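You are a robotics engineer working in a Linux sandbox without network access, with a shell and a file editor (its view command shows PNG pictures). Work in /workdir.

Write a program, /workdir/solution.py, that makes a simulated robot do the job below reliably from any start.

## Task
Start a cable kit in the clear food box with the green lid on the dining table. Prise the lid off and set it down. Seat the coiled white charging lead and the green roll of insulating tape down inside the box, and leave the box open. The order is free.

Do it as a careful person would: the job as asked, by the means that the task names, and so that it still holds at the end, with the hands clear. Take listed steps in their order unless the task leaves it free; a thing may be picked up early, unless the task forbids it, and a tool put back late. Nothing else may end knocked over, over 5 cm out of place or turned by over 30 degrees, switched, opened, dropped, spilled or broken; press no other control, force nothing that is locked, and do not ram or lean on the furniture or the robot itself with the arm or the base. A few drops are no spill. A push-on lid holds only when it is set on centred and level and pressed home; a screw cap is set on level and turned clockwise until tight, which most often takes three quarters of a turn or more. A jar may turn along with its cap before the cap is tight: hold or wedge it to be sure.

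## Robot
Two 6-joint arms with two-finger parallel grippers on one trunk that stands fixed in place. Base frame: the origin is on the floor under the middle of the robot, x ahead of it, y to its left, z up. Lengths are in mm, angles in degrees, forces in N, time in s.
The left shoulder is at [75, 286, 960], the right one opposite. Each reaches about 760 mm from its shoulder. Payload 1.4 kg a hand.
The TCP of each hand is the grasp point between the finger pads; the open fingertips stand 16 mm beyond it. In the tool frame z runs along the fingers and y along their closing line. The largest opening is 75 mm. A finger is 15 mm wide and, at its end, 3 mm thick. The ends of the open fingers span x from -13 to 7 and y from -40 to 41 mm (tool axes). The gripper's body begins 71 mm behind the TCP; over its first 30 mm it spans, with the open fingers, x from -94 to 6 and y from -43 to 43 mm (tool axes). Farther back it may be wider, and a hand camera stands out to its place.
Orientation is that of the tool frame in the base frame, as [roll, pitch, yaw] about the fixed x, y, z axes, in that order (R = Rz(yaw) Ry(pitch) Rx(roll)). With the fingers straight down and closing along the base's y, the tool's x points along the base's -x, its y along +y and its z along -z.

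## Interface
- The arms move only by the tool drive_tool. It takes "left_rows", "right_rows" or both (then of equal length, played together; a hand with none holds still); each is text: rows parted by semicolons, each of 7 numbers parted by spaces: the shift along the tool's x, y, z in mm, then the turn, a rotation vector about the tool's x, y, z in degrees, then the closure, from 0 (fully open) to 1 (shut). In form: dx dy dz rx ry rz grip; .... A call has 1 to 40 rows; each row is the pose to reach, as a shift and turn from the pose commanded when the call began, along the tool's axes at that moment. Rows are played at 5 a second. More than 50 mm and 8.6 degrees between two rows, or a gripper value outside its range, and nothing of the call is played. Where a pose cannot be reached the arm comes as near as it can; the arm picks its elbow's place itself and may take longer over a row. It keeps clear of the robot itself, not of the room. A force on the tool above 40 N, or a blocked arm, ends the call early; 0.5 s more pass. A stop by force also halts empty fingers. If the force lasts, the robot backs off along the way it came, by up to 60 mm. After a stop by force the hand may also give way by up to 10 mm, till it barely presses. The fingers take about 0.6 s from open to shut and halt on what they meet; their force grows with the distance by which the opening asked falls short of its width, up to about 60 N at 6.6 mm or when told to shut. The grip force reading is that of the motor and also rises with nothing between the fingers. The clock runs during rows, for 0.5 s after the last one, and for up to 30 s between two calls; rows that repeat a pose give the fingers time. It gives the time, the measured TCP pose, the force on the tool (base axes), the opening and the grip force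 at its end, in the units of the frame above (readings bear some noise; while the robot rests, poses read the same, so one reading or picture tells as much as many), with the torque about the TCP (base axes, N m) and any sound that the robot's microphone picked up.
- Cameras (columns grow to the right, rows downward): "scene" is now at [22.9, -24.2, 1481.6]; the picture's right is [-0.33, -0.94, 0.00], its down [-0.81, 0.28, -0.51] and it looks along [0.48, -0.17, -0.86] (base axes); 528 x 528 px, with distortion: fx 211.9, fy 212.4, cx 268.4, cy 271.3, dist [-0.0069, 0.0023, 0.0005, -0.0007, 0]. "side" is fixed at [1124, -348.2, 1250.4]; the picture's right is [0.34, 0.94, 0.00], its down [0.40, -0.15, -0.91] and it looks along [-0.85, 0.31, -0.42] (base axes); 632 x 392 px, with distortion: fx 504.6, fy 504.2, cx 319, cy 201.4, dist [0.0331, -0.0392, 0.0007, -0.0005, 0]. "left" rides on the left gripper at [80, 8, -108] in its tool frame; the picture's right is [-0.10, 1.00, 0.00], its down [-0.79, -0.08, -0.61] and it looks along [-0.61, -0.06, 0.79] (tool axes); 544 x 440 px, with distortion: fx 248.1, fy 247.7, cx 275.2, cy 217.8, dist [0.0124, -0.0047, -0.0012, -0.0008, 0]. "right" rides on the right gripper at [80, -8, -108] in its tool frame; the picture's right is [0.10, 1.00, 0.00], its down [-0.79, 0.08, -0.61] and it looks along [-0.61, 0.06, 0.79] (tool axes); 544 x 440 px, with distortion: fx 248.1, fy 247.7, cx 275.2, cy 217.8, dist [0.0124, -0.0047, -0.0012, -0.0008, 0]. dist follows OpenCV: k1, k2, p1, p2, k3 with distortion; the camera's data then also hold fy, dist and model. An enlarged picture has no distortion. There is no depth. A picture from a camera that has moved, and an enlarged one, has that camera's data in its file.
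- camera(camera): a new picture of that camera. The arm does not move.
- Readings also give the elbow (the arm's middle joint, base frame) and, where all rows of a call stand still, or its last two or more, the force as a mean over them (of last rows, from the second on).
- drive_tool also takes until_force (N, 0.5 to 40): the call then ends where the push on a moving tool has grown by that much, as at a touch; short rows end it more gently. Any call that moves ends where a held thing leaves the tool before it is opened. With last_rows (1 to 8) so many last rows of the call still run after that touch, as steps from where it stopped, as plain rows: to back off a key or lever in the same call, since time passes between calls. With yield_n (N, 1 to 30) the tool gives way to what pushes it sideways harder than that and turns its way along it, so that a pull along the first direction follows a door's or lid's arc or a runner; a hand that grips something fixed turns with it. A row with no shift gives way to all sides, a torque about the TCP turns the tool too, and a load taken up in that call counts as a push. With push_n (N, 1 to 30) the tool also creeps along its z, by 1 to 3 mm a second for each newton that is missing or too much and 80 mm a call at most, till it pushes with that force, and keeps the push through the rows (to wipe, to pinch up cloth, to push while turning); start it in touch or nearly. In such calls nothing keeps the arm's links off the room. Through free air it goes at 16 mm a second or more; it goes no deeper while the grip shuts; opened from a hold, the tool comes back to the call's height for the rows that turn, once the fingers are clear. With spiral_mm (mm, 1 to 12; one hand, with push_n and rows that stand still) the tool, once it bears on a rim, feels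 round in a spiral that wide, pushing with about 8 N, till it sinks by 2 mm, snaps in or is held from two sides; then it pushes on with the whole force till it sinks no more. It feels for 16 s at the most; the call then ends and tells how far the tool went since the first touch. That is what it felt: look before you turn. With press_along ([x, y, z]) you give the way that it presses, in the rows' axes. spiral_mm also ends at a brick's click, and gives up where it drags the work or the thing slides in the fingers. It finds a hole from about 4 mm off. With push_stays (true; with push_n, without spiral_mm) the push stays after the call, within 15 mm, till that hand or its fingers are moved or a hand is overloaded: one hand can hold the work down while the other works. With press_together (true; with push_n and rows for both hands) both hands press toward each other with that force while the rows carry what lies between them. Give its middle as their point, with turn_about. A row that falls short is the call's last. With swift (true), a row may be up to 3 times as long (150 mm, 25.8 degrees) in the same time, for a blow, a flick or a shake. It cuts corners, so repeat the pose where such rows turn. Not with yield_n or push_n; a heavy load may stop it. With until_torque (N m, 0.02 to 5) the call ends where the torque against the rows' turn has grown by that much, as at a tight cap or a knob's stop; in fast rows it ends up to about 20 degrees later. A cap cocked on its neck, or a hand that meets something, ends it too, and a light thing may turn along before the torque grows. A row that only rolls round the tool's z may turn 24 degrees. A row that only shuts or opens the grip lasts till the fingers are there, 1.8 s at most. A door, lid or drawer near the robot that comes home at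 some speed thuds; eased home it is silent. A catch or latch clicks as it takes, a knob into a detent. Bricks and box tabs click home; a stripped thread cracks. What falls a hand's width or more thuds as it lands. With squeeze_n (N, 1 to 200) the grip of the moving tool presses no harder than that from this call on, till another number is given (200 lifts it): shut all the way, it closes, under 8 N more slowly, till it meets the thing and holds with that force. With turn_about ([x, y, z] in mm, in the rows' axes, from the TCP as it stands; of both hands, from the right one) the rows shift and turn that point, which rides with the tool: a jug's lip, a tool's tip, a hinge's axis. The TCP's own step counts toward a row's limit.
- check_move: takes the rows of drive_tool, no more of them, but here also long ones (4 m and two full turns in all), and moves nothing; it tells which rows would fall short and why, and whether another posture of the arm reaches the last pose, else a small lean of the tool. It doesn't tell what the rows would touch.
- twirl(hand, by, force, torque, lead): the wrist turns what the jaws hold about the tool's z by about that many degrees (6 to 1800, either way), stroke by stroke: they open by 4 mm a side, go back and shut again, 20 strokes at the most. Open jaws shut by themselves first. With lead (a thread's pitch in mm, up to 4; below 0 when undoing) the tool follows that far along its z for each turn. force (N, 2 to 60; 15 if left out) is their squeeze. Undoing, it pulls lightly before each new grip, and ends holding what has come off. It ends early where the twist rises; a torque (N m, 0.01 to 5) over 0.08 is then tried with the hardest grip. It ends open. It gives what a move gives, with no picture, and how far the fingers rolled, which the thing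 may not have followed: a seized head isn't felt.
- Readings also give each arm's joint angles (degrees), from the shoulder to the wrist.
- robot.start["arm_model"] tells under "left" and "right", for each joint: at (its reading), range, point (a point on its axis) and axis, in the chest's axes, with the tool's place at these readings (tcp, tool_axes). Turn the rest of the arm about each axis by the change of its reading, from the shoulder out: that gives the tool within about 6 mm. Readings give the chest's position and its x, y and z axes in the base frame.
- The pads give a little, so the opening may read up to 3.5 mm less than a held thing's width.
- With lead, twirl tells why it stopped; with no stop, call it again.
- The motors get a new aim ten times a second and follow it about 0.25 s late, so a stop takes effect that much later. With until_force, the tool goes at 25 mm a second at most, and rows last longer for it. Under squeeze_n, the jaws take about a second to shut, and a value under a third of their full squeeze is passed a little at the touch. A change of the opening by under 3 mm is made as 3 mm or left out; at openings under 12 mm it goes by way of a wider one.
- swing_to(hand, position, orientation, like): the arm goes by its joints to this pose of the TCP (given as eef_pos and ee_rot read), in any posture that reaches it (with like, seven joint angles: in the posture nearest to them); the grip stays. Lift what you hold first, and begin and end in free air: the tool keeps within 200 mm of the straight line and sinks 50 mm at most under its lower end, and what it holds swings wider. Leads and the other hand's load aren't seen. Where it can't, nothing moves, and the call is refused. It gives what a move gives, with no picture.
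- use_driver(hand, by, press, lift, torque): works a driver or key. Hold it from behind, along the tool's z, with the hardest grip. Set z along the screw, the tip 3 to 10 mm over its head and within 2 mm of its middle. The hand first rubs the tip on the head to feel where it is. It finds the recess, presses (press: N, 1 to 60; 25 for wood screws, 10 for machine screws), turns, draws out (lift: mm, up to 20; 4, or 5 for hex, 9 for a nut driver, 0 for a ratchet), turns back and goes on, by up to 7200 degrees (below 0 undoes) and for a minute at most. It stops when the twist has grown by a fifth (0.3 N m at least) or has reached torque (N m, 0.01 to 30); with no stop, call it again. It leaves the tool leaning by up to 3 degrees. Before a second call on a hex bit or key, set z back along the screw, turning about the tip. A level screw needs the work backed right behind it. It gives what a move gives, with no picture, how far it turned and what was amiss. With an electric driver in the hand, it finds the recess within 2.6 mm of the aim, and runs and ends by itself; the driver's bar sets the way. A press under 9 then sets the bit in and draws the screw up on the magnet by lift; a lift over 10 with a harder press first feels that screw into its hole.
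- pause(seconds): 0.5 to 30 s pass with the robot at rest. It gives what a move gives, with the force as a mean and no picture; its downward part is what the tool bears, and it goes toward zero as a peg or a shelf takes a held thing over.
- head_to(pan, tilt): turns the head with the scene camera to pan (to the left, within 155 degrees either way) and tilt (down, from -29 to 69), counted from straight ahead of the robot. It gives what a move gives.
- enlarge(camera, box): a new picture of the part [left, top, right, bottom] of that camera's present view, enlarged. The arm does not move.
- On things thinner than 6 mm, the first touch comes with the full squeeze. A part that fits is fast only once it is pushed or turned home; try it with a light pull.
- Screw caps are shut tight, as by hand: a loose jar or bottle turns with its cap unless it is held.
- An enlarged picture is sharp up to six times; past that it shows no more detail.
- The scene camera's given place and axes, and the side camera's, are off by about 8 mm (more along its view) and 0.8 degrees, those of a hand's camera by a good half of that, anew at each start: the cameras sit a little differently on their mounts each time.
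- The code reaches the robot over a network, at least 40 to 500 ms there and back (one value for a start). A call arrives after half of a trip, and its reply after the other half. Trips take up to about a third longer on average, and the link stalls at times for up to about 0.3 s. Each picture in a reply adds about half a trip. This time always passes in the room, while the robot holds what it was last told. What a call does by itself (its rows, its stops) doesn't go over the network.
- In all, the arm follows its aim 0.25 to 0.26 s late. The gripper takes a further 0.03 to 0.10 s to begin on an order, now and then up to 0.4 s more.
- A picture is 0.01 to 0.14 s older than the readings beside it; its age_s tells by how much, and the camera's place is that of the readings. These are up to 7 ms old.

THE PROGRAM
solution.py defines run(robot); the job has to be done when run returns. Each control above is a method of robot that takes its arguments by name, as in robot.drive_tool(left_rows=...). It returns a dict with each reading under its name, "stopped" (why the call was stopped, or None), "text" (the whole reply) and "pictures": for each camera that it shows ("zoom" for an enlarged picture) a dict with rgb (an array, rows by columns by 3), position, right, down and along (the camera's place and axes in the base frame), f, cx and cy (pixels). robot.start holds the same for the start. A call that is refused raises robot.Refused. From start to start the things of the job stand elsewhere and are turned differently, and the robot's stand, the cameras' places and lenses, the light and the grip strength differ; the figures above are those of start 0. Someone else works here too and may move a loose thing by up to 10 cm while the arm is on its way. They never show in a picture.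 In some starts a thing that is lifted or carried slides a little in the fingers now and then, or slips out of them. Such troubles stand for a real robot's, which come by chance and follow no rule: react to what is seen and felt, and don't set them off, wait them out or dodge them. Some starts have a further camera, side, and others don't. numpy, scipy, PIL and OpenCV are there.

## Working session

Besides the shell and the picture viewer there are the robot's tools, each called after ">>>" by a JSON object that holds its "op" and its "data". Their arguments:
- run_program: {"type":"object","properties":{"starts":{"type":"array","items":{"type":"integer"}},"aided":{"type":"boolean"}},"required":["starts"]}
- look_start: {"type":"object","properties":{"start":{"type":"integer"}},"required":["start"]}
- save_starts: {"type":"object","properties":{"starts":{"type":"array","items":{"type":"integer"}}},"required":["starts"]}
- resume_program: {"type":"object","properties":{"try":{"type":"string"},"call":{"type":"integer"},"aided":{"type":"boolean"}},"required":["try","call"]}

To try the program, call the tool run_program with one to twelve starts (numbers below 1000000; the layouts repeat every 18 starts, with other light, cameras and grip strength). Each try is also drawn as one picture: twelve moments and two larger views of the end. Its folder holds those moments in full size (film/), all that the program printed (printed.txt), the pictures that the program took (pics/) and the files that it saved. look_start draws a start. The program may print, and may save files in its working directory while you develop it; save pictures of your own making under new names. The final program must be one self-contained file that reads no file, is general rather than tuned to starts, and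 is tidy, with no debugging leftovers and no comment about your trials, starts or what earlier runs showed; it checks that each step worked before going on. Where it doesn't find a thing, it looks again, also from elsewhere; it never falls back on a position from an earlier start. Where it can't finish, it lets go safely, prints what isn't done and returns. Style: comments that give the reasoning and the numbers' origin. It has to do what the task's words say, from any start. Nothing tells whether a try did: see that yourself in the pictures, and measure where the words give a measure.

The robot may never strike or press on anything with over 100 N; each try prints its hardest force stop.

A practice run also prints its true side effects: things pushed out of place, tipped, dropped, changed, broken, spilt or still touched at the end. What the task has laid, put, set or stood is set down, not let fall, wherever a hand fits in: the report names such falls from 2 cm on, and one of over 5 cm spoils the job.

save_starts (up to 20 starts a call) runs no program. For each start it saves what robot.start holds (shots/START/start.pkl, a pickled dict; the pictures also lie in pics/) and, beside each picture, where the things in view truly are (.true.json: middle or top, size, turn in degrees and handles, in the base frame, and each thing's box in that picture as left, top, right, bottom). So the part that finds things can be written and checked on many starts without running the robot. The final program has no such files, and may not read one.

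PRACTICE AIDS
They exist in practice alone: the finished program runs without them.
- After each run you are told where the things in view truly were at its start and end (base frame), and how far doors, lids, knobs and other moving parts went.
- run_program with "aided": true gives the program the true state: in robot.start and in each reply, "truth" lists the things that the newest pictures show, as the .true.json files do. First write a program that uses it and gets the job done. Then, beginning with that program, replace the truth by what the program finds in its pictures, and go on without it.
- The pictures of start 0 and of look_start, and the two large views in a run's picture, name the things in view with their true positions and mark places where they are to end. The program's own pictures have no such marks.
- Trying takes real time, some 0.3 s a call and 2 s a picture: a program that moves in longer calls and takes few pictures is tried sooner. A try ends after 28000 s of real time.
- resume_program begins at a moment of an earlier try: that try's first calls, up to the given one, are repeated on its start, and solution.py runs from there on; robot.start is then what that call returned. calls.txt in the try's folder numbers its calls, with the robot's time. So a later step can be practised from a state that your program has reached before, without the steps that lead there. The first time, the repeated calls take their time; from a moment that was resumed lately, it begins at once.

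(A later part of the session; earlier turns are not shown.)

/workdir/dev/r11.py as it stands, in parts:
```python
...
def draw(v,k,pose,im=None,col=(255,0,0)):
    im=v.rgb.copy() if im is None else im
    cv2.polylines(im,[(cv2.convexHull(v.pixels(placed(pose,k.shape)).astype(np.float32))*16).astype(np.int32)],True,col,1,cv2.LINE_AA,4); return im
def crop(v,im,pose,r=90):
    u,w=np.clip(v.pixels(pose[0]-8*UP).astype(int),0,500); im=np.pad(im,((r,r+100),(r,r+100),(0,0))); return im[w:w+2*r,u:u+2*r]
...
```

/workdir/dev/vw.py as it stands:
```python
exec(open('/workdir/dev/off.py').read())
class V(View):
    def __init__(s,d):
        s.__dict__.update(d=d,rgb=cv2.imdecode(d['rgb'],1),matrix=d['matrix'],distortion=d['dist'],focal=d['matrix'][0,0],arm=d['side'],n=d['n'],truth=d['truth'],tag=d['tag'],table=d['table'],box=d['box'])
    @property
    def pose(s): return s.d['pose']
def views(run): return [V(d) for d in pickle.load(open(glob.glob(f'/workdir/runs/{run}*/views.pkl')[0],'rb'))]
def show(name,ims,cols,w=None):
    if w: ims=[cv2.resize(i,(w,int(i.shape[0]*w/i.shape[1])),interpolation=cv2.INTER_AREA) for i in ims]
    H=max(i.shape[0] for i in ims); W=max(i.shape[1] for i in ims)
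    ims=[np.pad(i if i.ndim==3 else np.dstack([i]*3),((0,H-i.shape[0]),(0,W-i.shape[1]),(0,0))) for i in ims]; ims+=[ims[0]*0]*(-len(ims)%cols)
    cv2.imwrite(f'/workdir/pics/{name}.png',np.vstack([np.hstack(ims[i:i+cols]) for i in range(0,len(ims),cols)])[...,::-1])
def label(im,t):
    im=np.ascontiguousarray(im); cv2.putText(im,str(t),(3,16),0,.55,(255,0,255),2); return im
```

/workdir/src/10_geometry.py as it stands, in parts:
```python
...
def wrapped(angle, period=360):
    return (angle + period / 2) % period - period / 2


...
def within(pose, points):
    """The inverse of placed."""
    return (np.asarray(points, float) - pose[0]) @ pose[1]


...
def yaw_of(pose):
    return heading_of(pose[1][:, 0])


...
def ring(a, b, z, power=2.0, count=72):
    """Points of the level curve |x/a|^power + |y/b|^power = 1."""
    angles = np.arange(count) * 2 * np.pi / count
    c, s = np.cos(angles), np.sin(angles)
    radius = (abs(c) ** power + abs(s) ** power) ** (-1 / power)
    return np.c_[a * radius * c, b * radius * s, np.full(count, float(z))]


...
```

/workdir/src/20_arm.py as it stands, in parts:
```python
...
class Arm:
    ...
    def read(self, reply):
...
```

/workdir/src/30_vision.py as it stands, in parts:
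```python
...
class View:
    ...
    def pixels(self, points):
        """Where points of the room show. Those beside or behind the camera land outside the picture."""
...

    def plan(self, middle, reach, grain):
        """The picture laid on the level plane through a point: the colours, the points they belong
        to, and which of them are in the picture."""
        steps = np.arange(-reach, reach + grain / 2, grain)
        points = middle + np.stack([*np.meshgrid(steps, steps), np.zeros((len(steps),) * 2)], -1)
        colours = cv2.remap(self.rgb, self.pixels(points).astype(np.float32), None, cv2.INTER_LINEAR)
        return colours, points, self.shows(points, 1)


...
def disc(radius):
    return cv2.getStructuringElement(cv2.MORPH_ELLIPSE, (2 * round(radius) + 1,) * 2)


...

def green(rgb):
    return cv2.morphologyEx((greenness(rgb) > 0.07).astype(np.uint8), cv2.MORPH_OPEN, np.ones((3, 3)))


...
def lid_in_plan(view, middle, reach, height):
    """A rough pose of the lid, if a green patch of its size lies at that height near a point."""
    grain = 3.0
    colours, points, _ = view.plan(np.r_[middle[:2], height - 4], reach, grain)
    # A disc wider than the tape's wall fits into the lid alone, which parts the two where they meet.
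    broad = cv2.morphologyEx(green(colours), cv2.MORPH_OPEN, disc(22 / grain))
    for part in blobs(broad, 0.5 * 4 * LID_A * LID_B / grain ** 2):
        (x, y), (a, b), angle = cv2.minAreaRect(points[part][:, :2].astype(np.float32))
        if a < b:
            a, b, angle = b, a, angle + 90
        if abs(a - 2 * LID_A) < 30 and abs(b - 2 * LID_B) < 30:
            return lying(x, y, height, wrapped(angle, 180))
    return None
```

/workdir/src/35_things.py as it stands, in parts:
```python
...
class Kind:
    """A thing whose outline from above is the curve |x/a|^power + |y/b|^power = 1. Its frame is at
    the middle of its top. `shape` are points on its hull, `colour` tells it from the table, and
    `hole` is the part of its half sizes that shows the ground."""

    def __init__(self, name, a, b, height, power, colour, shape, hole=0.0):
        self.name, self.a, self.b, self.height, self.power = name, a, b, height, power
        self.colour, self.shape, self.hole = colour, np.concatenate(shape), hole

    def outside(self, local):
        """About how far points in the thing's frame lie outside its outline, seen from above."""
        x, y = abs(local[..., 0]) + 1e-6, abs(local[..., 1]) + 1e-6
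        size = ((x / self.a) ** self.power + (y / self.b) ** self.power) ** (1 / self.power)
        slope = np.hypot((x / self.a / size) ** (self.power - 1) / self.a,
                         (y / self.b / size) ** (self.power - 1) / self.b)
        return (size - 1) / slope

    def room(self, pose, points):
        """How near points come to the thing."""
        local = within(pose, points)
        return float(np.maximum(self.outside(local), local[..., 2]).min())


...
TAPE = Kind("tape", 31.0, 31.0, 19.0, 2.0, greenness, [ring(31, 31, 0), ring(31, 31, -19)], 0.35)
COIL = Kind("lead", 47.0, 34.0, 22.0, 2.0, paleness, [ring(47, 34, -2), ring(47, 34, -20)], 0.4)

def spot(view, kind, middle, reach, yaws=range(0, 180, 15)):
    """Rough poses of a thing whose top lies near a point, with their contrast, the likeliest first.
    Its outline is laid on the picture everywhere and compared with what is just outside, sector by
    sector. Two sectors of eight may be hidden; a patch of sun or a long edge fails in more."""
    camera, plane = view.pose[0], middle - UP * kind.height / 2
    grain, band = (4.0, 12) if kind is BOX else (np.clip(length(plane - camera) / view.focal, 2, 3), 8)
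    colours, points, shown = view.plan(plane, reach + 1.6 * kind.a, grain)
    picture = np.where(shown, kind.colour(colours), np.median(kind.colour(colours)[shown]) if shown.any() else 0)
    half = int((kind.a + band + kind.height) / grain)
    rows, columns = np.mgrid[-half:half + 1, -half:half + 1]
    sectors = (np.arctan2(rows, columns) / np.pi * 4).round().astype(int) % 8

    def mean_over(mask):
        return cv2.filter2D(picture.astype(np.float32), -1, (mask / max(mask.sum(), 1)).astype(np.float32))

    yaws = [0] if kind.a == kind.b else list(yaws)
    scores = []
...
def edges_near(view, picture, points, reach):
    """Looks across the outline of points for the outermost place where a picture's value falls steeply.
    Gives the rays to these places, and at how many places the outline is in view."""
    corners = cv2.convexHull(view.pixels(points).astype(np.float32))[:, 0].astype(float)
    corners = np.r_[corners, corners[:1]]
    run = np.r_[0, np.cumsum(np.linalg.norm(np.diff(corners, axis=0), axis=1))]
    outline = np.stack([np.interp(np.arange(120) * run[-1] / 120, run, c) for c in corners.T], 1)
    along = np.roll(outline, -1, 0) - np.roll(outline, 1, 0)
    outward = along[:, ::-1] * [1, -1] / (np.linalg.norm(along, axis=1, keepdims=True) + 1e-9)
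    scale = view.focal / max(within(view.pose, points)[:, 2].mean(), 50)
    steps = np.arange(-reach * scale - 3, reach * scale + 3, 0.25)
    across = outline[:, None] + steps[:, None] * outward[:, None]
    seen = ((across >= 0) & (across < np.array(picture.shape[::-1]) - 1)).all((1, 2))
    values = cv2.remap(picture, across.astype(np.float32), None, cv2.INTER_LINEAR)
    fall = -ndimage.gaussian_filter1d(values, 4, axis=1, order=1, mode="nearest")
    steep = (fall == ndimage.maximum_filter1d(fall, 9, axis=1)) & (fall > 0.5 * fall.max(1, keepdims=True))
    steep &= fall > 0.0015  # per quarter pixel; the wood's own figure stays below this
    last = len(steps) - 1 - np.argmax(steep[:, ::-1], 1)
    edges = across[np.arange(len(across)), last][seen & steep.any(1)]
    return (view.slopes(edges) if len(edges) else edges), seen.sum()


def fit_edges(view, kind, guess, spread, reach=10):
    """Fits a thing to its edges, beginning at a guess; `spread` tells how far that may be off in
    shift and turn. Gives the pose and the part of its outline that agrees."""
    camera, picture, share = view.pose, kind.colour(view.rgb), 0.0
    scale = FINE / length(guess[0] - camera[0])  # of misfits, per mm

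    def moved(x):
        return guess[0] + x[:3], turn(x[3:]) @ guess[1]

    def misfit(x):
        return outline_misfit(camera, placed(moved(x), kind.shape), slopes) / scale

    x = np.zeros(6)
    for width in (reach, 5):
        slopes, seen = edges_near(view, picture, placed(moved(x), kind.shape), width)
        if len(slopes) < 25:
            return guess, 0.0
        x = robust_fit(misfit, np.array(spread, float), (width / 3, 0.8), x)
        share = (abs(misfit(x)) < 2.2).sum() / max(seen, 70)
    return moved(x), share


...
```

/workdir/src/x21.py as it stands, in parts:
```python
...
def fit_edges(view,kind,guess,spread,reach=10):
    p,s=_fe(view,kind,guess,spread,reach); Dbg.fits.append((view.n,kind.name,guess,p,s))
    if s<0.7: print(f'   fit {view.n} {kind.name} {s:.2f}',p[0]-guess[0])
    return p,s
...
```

View /workdir/pics/t.png

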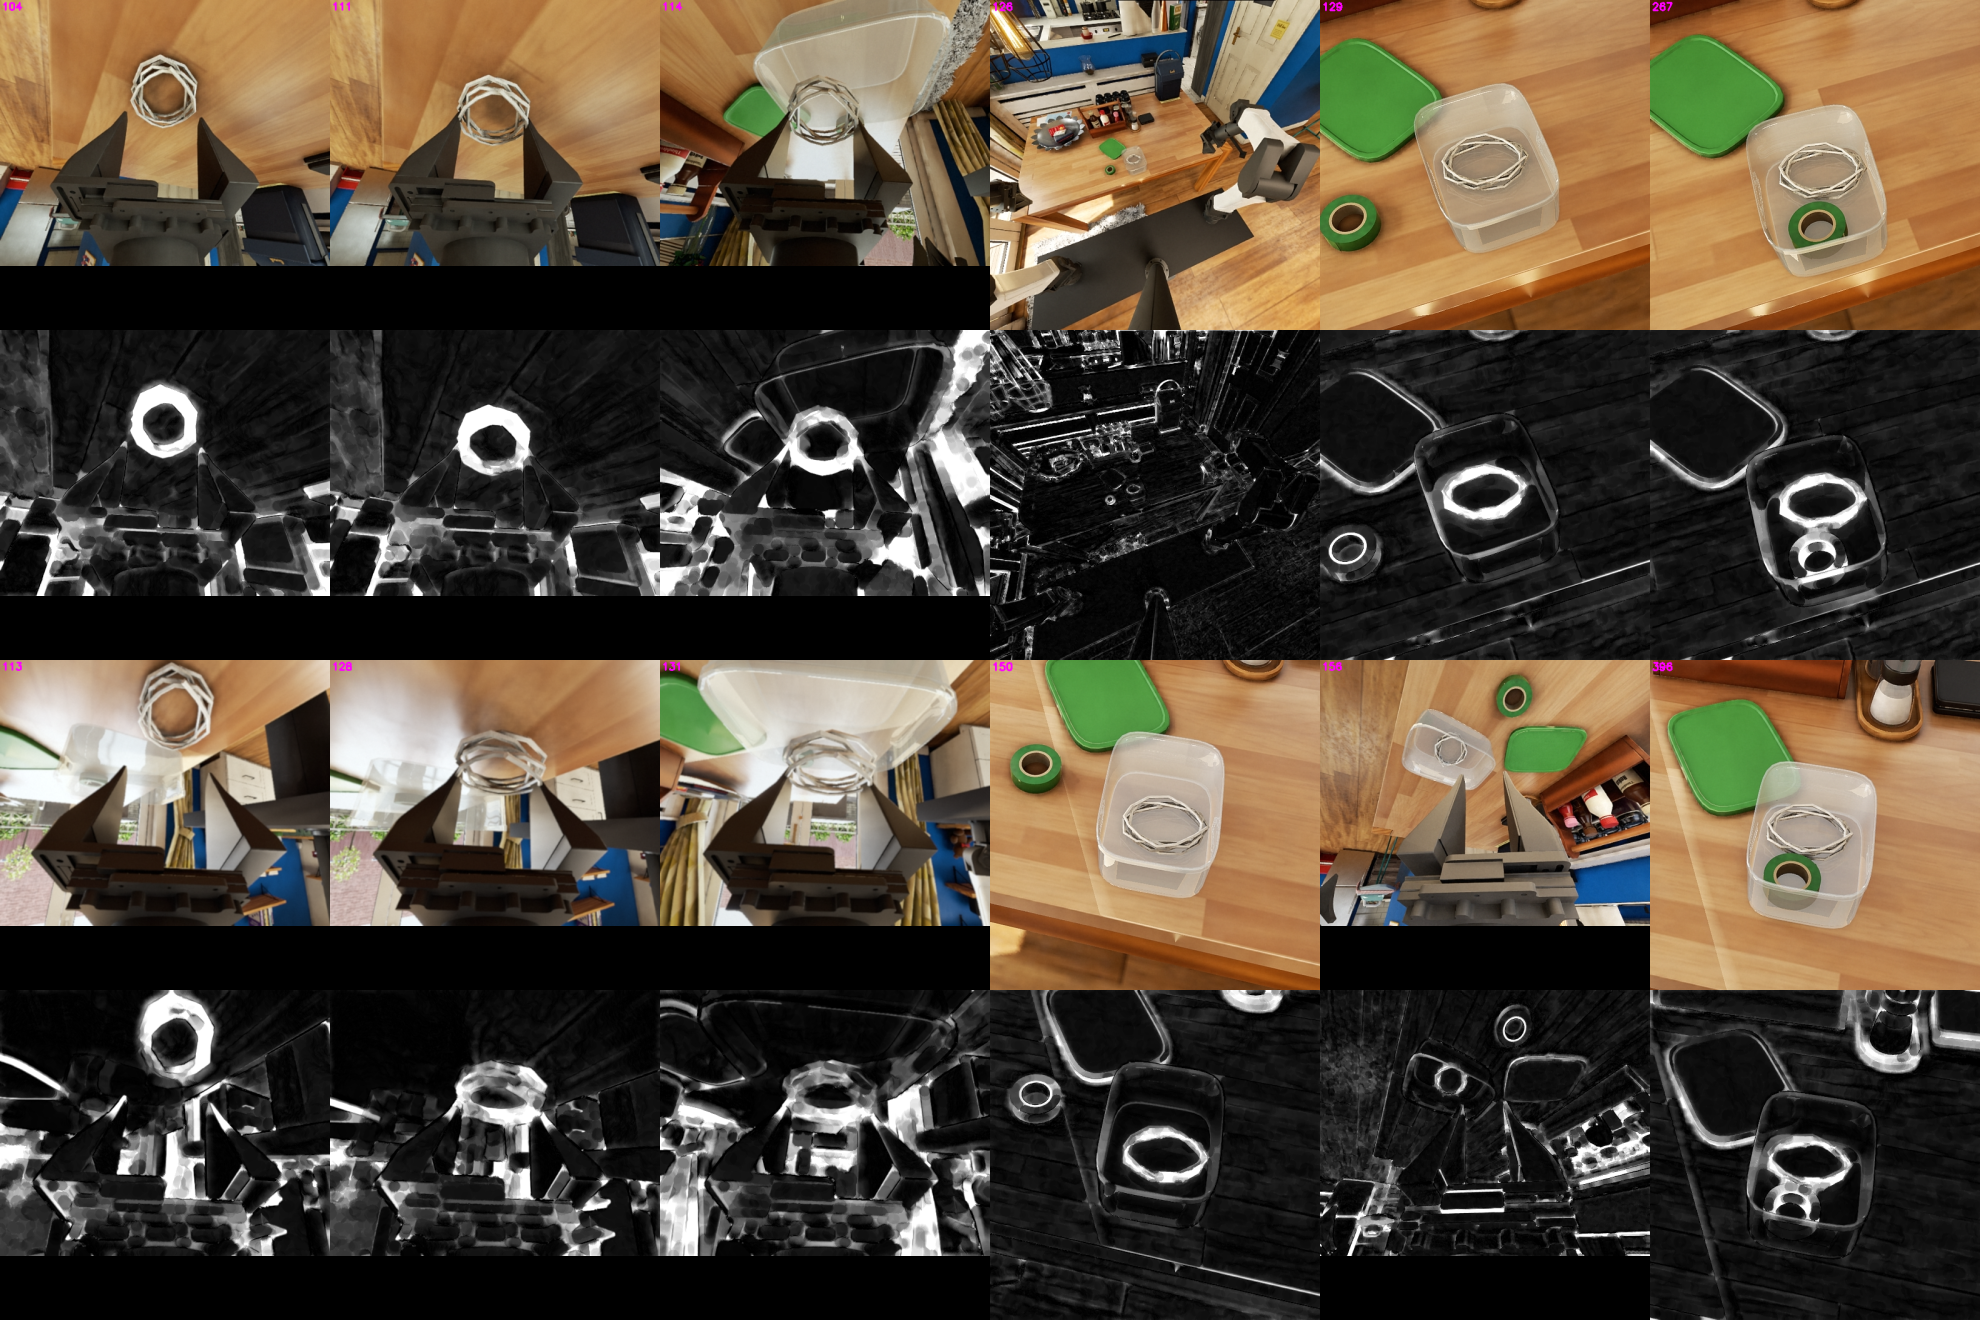

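```bash
cd /workdir/src; python3 - <<'E'
import re
def sub(f,a,b):
    s=open(f).read(); assert s.count(a)==1,(f,a,s.count(a)); open(f,'w').write(s.replace(a,b))
sub('30_vision.py','''    def plan(self, middle, reach, grain):
        """The picture laid on the level plane through a point: the colours, the points they belong
        to, and which of them are in the picture."""
''','''    def scale(self, point):
        """The pixels per mm at a point."""
        return self.focal / max(within(self.pose, point)[2], 50)

    def plan(self, picture, middle, reach, grain):
        """A picture of this view laid on the level plane through a point: its values, the points
        they belong to, and which of them are in view."""
''')
sub('30_vision.py','''        colours = cv2.remap(self.rgb, self.pixels(points).astype(np.float32), None, cv2.INTER_LINEAR)
        return colours, points''','''        values = cv2.remap(picture, self.pixels(points).astype(np.float32), None, cv2.INTER_LINEAR)
        return values, points''')
sub('30_vision.py','view.plan(np.r_[middle[:2], height - 4], reach, grain)','view.plan(view.rgb, np.r_[middle[:2], height - 4], reach, grain)')
sub('30_vision.py','''def green(rgb):''','''def strandedness(rgb, scale):
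    """High where white strands and gaps take turns within a centimetre, and low on anything smooth.
    Unlike whiteness, this tells the lead from the milky box and from the gloss on the table."""
    smooth = cv2.GaussianBlur(rgb.astype(np.float32), (0, 0), 0.5)
    white, probe = smooth.min(2), disc(max(2, 5 * scale))
    high, low, brightest = (cv2.morphologyEx(picture, way, probe) for picture, way in (
        (white, cv2.MORPH_CLOSE), (white, cv2.MORPH_OPEN), (smooth.max(2), cv2.MORPH_CLOSE)))
    return np.minimum((high - low) / (high + 100) * (high / (brightest + 1)) ** 2, 0.25)


def green(rgb):''')
sub('35_things.py','''    the middle of its top. `shape` are points on its hull, `colour` tells it from the table, and
    `hole` is the part of its half sizes that shows the ground."""

    def __init__(self, name, a, b, height, power, colour, shape, hole=0.0):''','''    the middle of its top. `shape` are points on its hull, `cue` tells it from the table, and `hole`
    is the part of its half sizes that shows the ground."""

    def __init__(self, name, a, b, height, power, cue, shape, hole=0.0):''')
sub('35_things.py','''        self.colour, self.shape, self.hole = colour, np.concatenate(shape), hole
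''','''        self.cue, self.shape, self.hole = cue, np.concatenate(shape), hole

    def likeness(self, view, point):
        """How much each pixel of a view looks like the thing, if that lies near a point."""
        return self.cue(view.rgb, view.scale(point)) if self.cue is strandedness else self.cue(view.rgb)
''')
sub('35_things.py','2.0, paleness, [ring(47','2.0, strandedness, [ring(47')
sub('35_things.py','''    colours, points, shown = view.plan(plane, reach + 1.6 * kind.a, grain)
    picture = np.where(shown, kind.colour(colours), np.median(kind.colour(colours)[shown]) if shown.any() else 0)
''','''    picture, points, shown = view.plan(kind.likeness(view, plane), plane, reach + 1.6 * kind.a, grain)
    picture[~shown] = np.median(picture[shown]) if shown.any() else 0
''')
sub('35_things.py','kind.colour(view.rgb), 0.0','kind.likeness(view, guess[0]), 0.0')
sub('35_things.py','view.focal / max(within(view.pose, points)[:, 2].mean(), 50)','view.scale(points.mean(0))')
E
cd ../dev; python3 r11.py
```

```text
18 0.209@10 0.123@449 0.094@442 0.2s | 0.053@11 0.027@730 0.023@528 2.5s
     0.43 1 1.00 | 0.17 3 0.79 y-11 | 0.47 3 0.98 | 0.16 11 0.93 y-1 | 0.41 3 0.99 | 0.19 8 0.86 y3
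19 0.136@10 0.078@472 0.069@490 0.2s | 0.047@20 0.018@703 0.016@835 2.5s
     0.43 1 0.97 | 0.17 1 0.68 y-10 | 0.55 4 1.00 | 0.17 4 0.75 y-10 | 0.53 6 1.00 | 0.18 6 0.89 y-7
20 0.243@15 0.072@457 0.064@376 0.2s | 0.074@7 0.030@791 0.022@517 2.2s
     0.46 0 0.99 | 0.16 2 0.76 y0 | 0.57 9 0.97 | 0.10 14 0.58 y25 | 0.55 10 0.99 | 0.13 15 0.88 y-10
21 0.212@25 0.090@433 0.071@377 0.2s | 0.066@17 0.029@658 0.022@767 2.5s
     0.57 1 1.00 | 0.20 2 0.93 y0 | none | 0.18 12 0.87 y-7 | none | 0.18 11 0.88 y-3
22 0.135@11 0.062@513 0.049@500 0.2s | 0.062@3 0.023@684 0.018@439 2.3s
     0.42 1 0.95 | 0.16 2 0.73 y2 | 0.55 1 1.00 | 0.14 28 0.88 y-5 | 0.52 3 1.00 | 0.16 10 0.88 y-6
23 0.228@16 0.094@258 0.094@276 0.2s | 0.060@17 0.026@562 0.022@661 2.4s
     0.48 1 0.99 | 0.17 2 0.77 y-7 | 0.52 4 0.98 | 0.11 24 0.64 y-8 | 0.37 3 1.00 | 0.14 4 0.59 y5
24 0.238@13 0.081@521 0.078@321 0.2s | 0.064@15 0.023@663 0.022@678 2.3s
     0.56 1 1.00 | 0.20 1 0.89 y-4 | 0.61 5 0.99 | 0.18 13 0.73 y-13 | 0.59 5 1.00 | 0.13 17 0.68 y-9
25 0.150@10 0.072@423 0.048@450 0.2s | 0.060@7 0.024@639 0.018@664 2.2s
     0.48 0 1.00 | 0.18 3 0.72 y-5 | 0.54 5 0.97 | 0.13 2 0.90 y-6 | 0.53 7 0.99 | 0.13 5 0.87 y-13
26 0.199@16 0.069@331 0.058@358 0.2s | 0.072@15 0.033@606 0.030@530 2.0s
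     0.52 1 0.99 | 0.18 3 0.89 y-9 | 0.55 11 0.98 | 0.15 20 0.84 y-4 | 0.50 11 1.00 | 0.13 6 0.81 y-18
27 0.079@523 0.054@541 0.050@13 0.2s | 0.096@10 0.021@625 0.018@693 2.3s
     0.34 2 0.97 | 0.20 4 0.83 y-3 | 0.32 1 0.96 | 0.17 6 0.83 y-4 | 0.24 3 0.98 | 0.19 7 0.88 y-5
28 0.225@5 0.086@512 0.067@360 0.2s | 0.069@19 0.026@750 0.025@462 2.3s
     0.41 3 0.99 | 0.18 3 0.91 y-8 | 0.49 5 0.97 | 0.18 8 0.87 y-5 | 0.51 6 1.00 | 0.17 10 0.92 y-3
29 0.157@5 0.088@411 0.053@665 0.2s | 0.055@8 0.020@528 0.019@806 2.3s
     0.48 1 0.93 | 0.18 2 0.86 y0 | 0.27 14 1.00 | 0.17 10 0.76 y-9 | 0.13 15 0.98 | 0.17 9 0.82 y-7
```

View /workdir/pics/t.png

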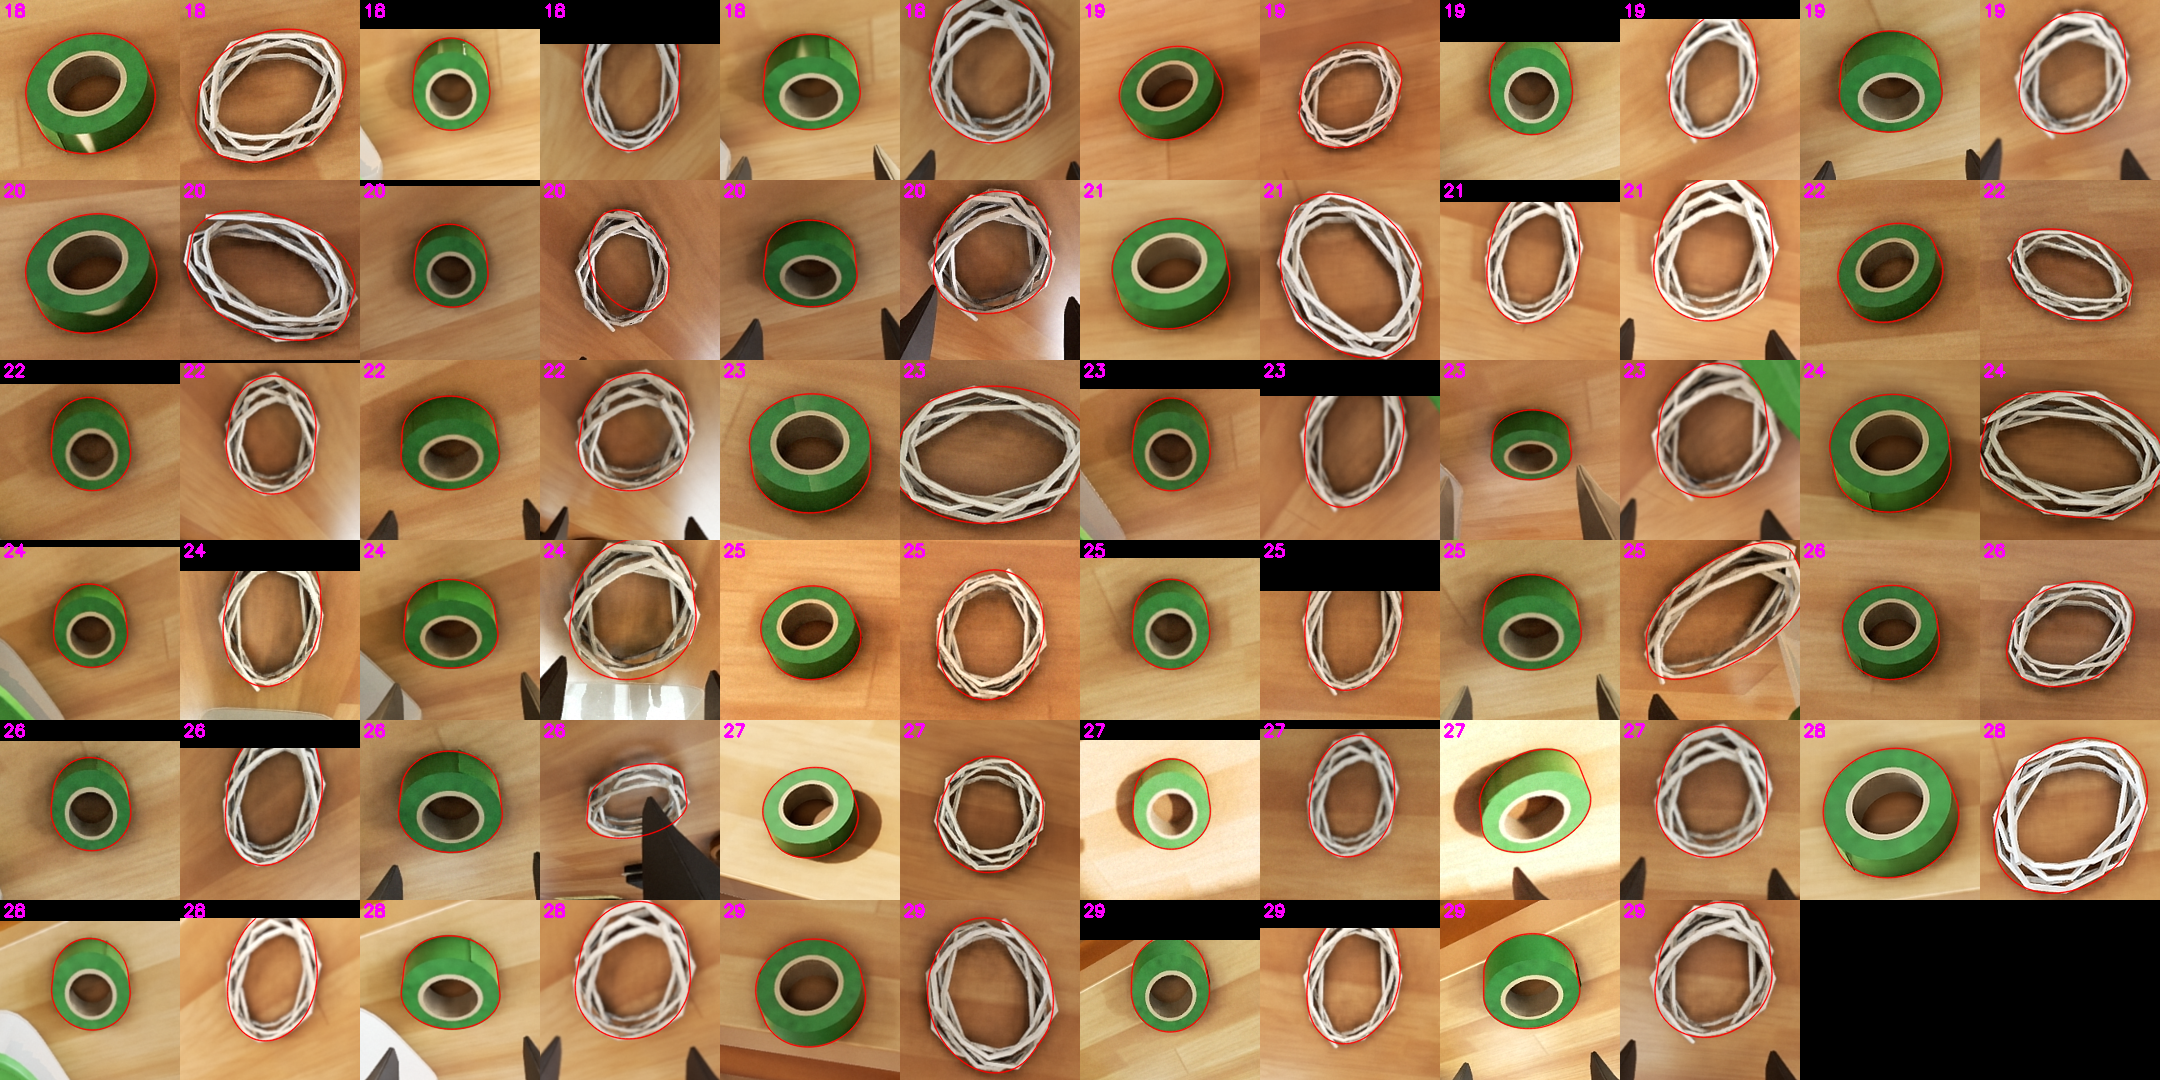

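```bash
cd /workdir/dev; cat > s2.py <<'E'
exec(open('/workdir/dev/r11.py').read().split("if __name__")[0])
ims=[]
for r in ('052_start0','052_start5'):
    fits=pickle.load(open(glob.glob(f'/workdir/runs/{r}*/scenes.pkl')[0],'rb'))[1]
    for v in views(r):
        f=[x for x in fits if x[0]==v.n and x[1]=='lead']
        if not f or v.n>300 and v.n not in(396,402,405,408): continue
        g=f[0][2]
        if v.tag=='held_item':
            p,sh=fit_edges(v,COIL,g,[5,5,5,4,4,6]); print(r,v.n,'held',p[0]-g[0],'%.2f'%sh); ims.append(label(crop(v,draw(v,COIL,p),p,120),f'{v.n} {sh:.2f}')); continue
        c=spot(v,COIL,np.r_[g[0][:2],786 if v.n>126 else 782],100 if v.focal<1500 else 30)
        o=[]
        im=v.rgb.copy()
        for s,rough in c[:2]:
            p,sh=fit_edges(v,COIL,rough,[8,8,4,1.5,1.5,10] if v.arm else [8,8,.5,.3,.3,10])
            o.append(f'{s:.3f} {sh:.2f} {p[0]} {wrapped(yaw_of(p),180):.0f}'); im=draw(v,COIL,p,im,(255,0,0) if len(o)==1 else (0,0,255))
            if len(o)==1: p0=p
        print(r,v.n,v.tag,v.arm,' | '.join(o))
        if c: ims.append(label(crop(v,im,p0,120),v.n))
show('t',ims,9)
E
python3 s2.py
```

```text
052_start0 27 search None 0.188 0.90 [ 536.9 -313.7  782. ] -64
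052_start0 58 search None 0.181 0.90 [ 536.9 -313.7  782. ] -64
052_start0 93 search None 0.182 0.90 [ 536.9 -313.7  782. ] -64
052_start0 97 close_in right 0.194 0.84 [ 527.5 -318.4  782.3] -55
052_start0 101 close_in right 0.170 0.91 [ 528.  -320.1  782.3] -53
052_start0 104 close_in right 0.171 0.91 [ 528.1 -320.4  782.3] -53
052_start0 111 held [ 0.1 -0.1  0.7] 0.92
052_start0 114 held [4.7 2.7 4. ] 0.86
052_start0 129 search None 0.115 0.61 [566.2 -44.7 786. ] 64 | 0.021 0.39 [518.9 -29.9 786. ] 66
052_start0 147 search None 0.113 0.65 [577.9 -56.7 785.9] 80 | 0.044 0.50 [518.4 -33.3 786. ] 82
052_start0 161 search None 0.115 0.71 [577.8 -56.6 785.9] 76 | 0.045 0.47 [518.4 -33.6 786. ] 83
052_start0 206 search None 0.124 0.69 [551.7 -45.8 786. ] 77 | 0.045 0.42 [500.4   0.6 786. ] 13
052_start0 226 search None 0.125 0.65 [551.6 -45.7 786. ] 77 | 0.047 0.43 [501.1   0.6 786. ] 12
052_start0 267 search None 0.107 0.62 [551.1 -45.5 786. ] 75 | 0.055 0.51 [489.2 -50.4 786. ] -81
052_start5 27 search None 0.186 0.82 [510.6 -88.9 781.9] -68
052_start5 40 search None 0.184 0.84 [510.7 -88.6 781.9] -68
052_start5 75 search None 0.183 0.84 [510.7 -88.6 781.9] -68
052_start5 109 search None 0.182 0.83 [510.7 -88.6 781.9] -68
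052_start5 113 close_in right 0.156 0.78 [501.8 -85.3 785.4] -55 | 0.024 0.26 [431.7 -50.1 779.9] 30
052_start5 117 close_in right 0.148 0.78 [497.6 -84.  785.7] -54 | 0.023 0.23 [460.4  -9.6 784.9] 80
052_start5 121 close_in right 0.147 0.79 [497.7 -83.6 785.4] -55 | 0.021 0.27 [468.7  -8.3 782.7] 46
052_start5 128 held [-1.5 -6.5  4.9] 0.81
052_start5 131 held [ 0.6 -5.9  5.1] 0.54
052_start5 150 search None 0.118 0.75 [530.3  27.8 785.9] -80
052_start5 151 search None 
052_start5 152 search None 0.019 0.24 [998.2 184.8 786. ] 73
052_start5 153 search None 0.120 0.76 [530.1  27.9 786. ] -80
052_start5 154 search None 
052_start5 156 search left 0.094 0.61 [527.3  24.7 782.4] 89 | 0.024 0.43 [468.7  14.1 788.8] 86
052_start5 159 search right 0.016 0.23 [411.  154.1 786.9] -85
052_start5 162 search left 0.083 0.56 [529.8  21.8 781.7] -85 | 0.017 0.20 [586.5  18.6 788. ] -73
052_start5 165 search right 0.031 0.28 [296.   -1.  789.2] 70 | 0.026 0.34 [355.7 -37.7 789.6] -20
052_start5 171 search None 0.117 0.76 [530.2  27.9 785.9] -80
052_start5 172 search None 
052_start5 173 search None 0.018 0.23 [997.3 186.1 786. ] 73
052_start5 174 search None 0.115 0.76 [529.9  28.3 785.9] -81
052_start5 175 search None 
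052_start5 177 search left 0.101 0.54 [527.8  23.9 783.1] -88 | 0.026 0.46 [469.8  12.7 789.2] -76
052_start5 196 search None 0.118 0.70 [573.4  24.1 786. ] -82
052_start5 197 search None 
052_start5 198 search None 0.018 0.23 [998.3 184.  786. ] 74
052_start5 199 search None 
052_start5 200 search None 0.117 0.69 [573.9  24.3 786. ] -80
052_start5 202 search left 0.084 0.51 [573.4  17.1 782.7] -86 | 0.027 0.52 [514.8   1.9 786.5] 73
052_start5 208 search left 0.086 0.57 [573.3  17.2 782.1] -85
052_start5 211 search right 0.032 0.51 [592.6  48.3 789.3] -83
052_start5 257 search None 0.110 0.61 [576.1  23.5 785.9] -86
052_start5 258 search None 
052_start5 259 search None 0.019 0.25 [998.3 184.4 786. ] 73
052_start5 260 search None 
052_start5 261 search None 
052_start5 263 search left 0.088 0.62 [576.6  17.3 782.9] 85 | 0.024 0.33 [516.9   1.8 785.5] 64
052_start5 269 search left 0.077 0.57 [574.7  17.1 783.2] -88
052_start5 272 search right 0.035 0.28 [378.5  22.3 788.5] -5 | 0.031 0.32 [341.1  88.5 785.7] 76
052_start5 396 search None 0.093 0.59 [618.3  28.6 786. ] 86 | 0.034 0.47 [576.  -13.1 786. ] -27
052_start5 402 search left 0.066 0.63 [618.5  19.8 784.1] 90
052_start5 405 search right 0.032 0.44 [681.4  87.4 785.4] -3
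052_start5 408 search left 0.069 0.57 [618.1  20.3 783.4] -89 | 0.019 0.42 [638.  -51.2 786.9] 12
```

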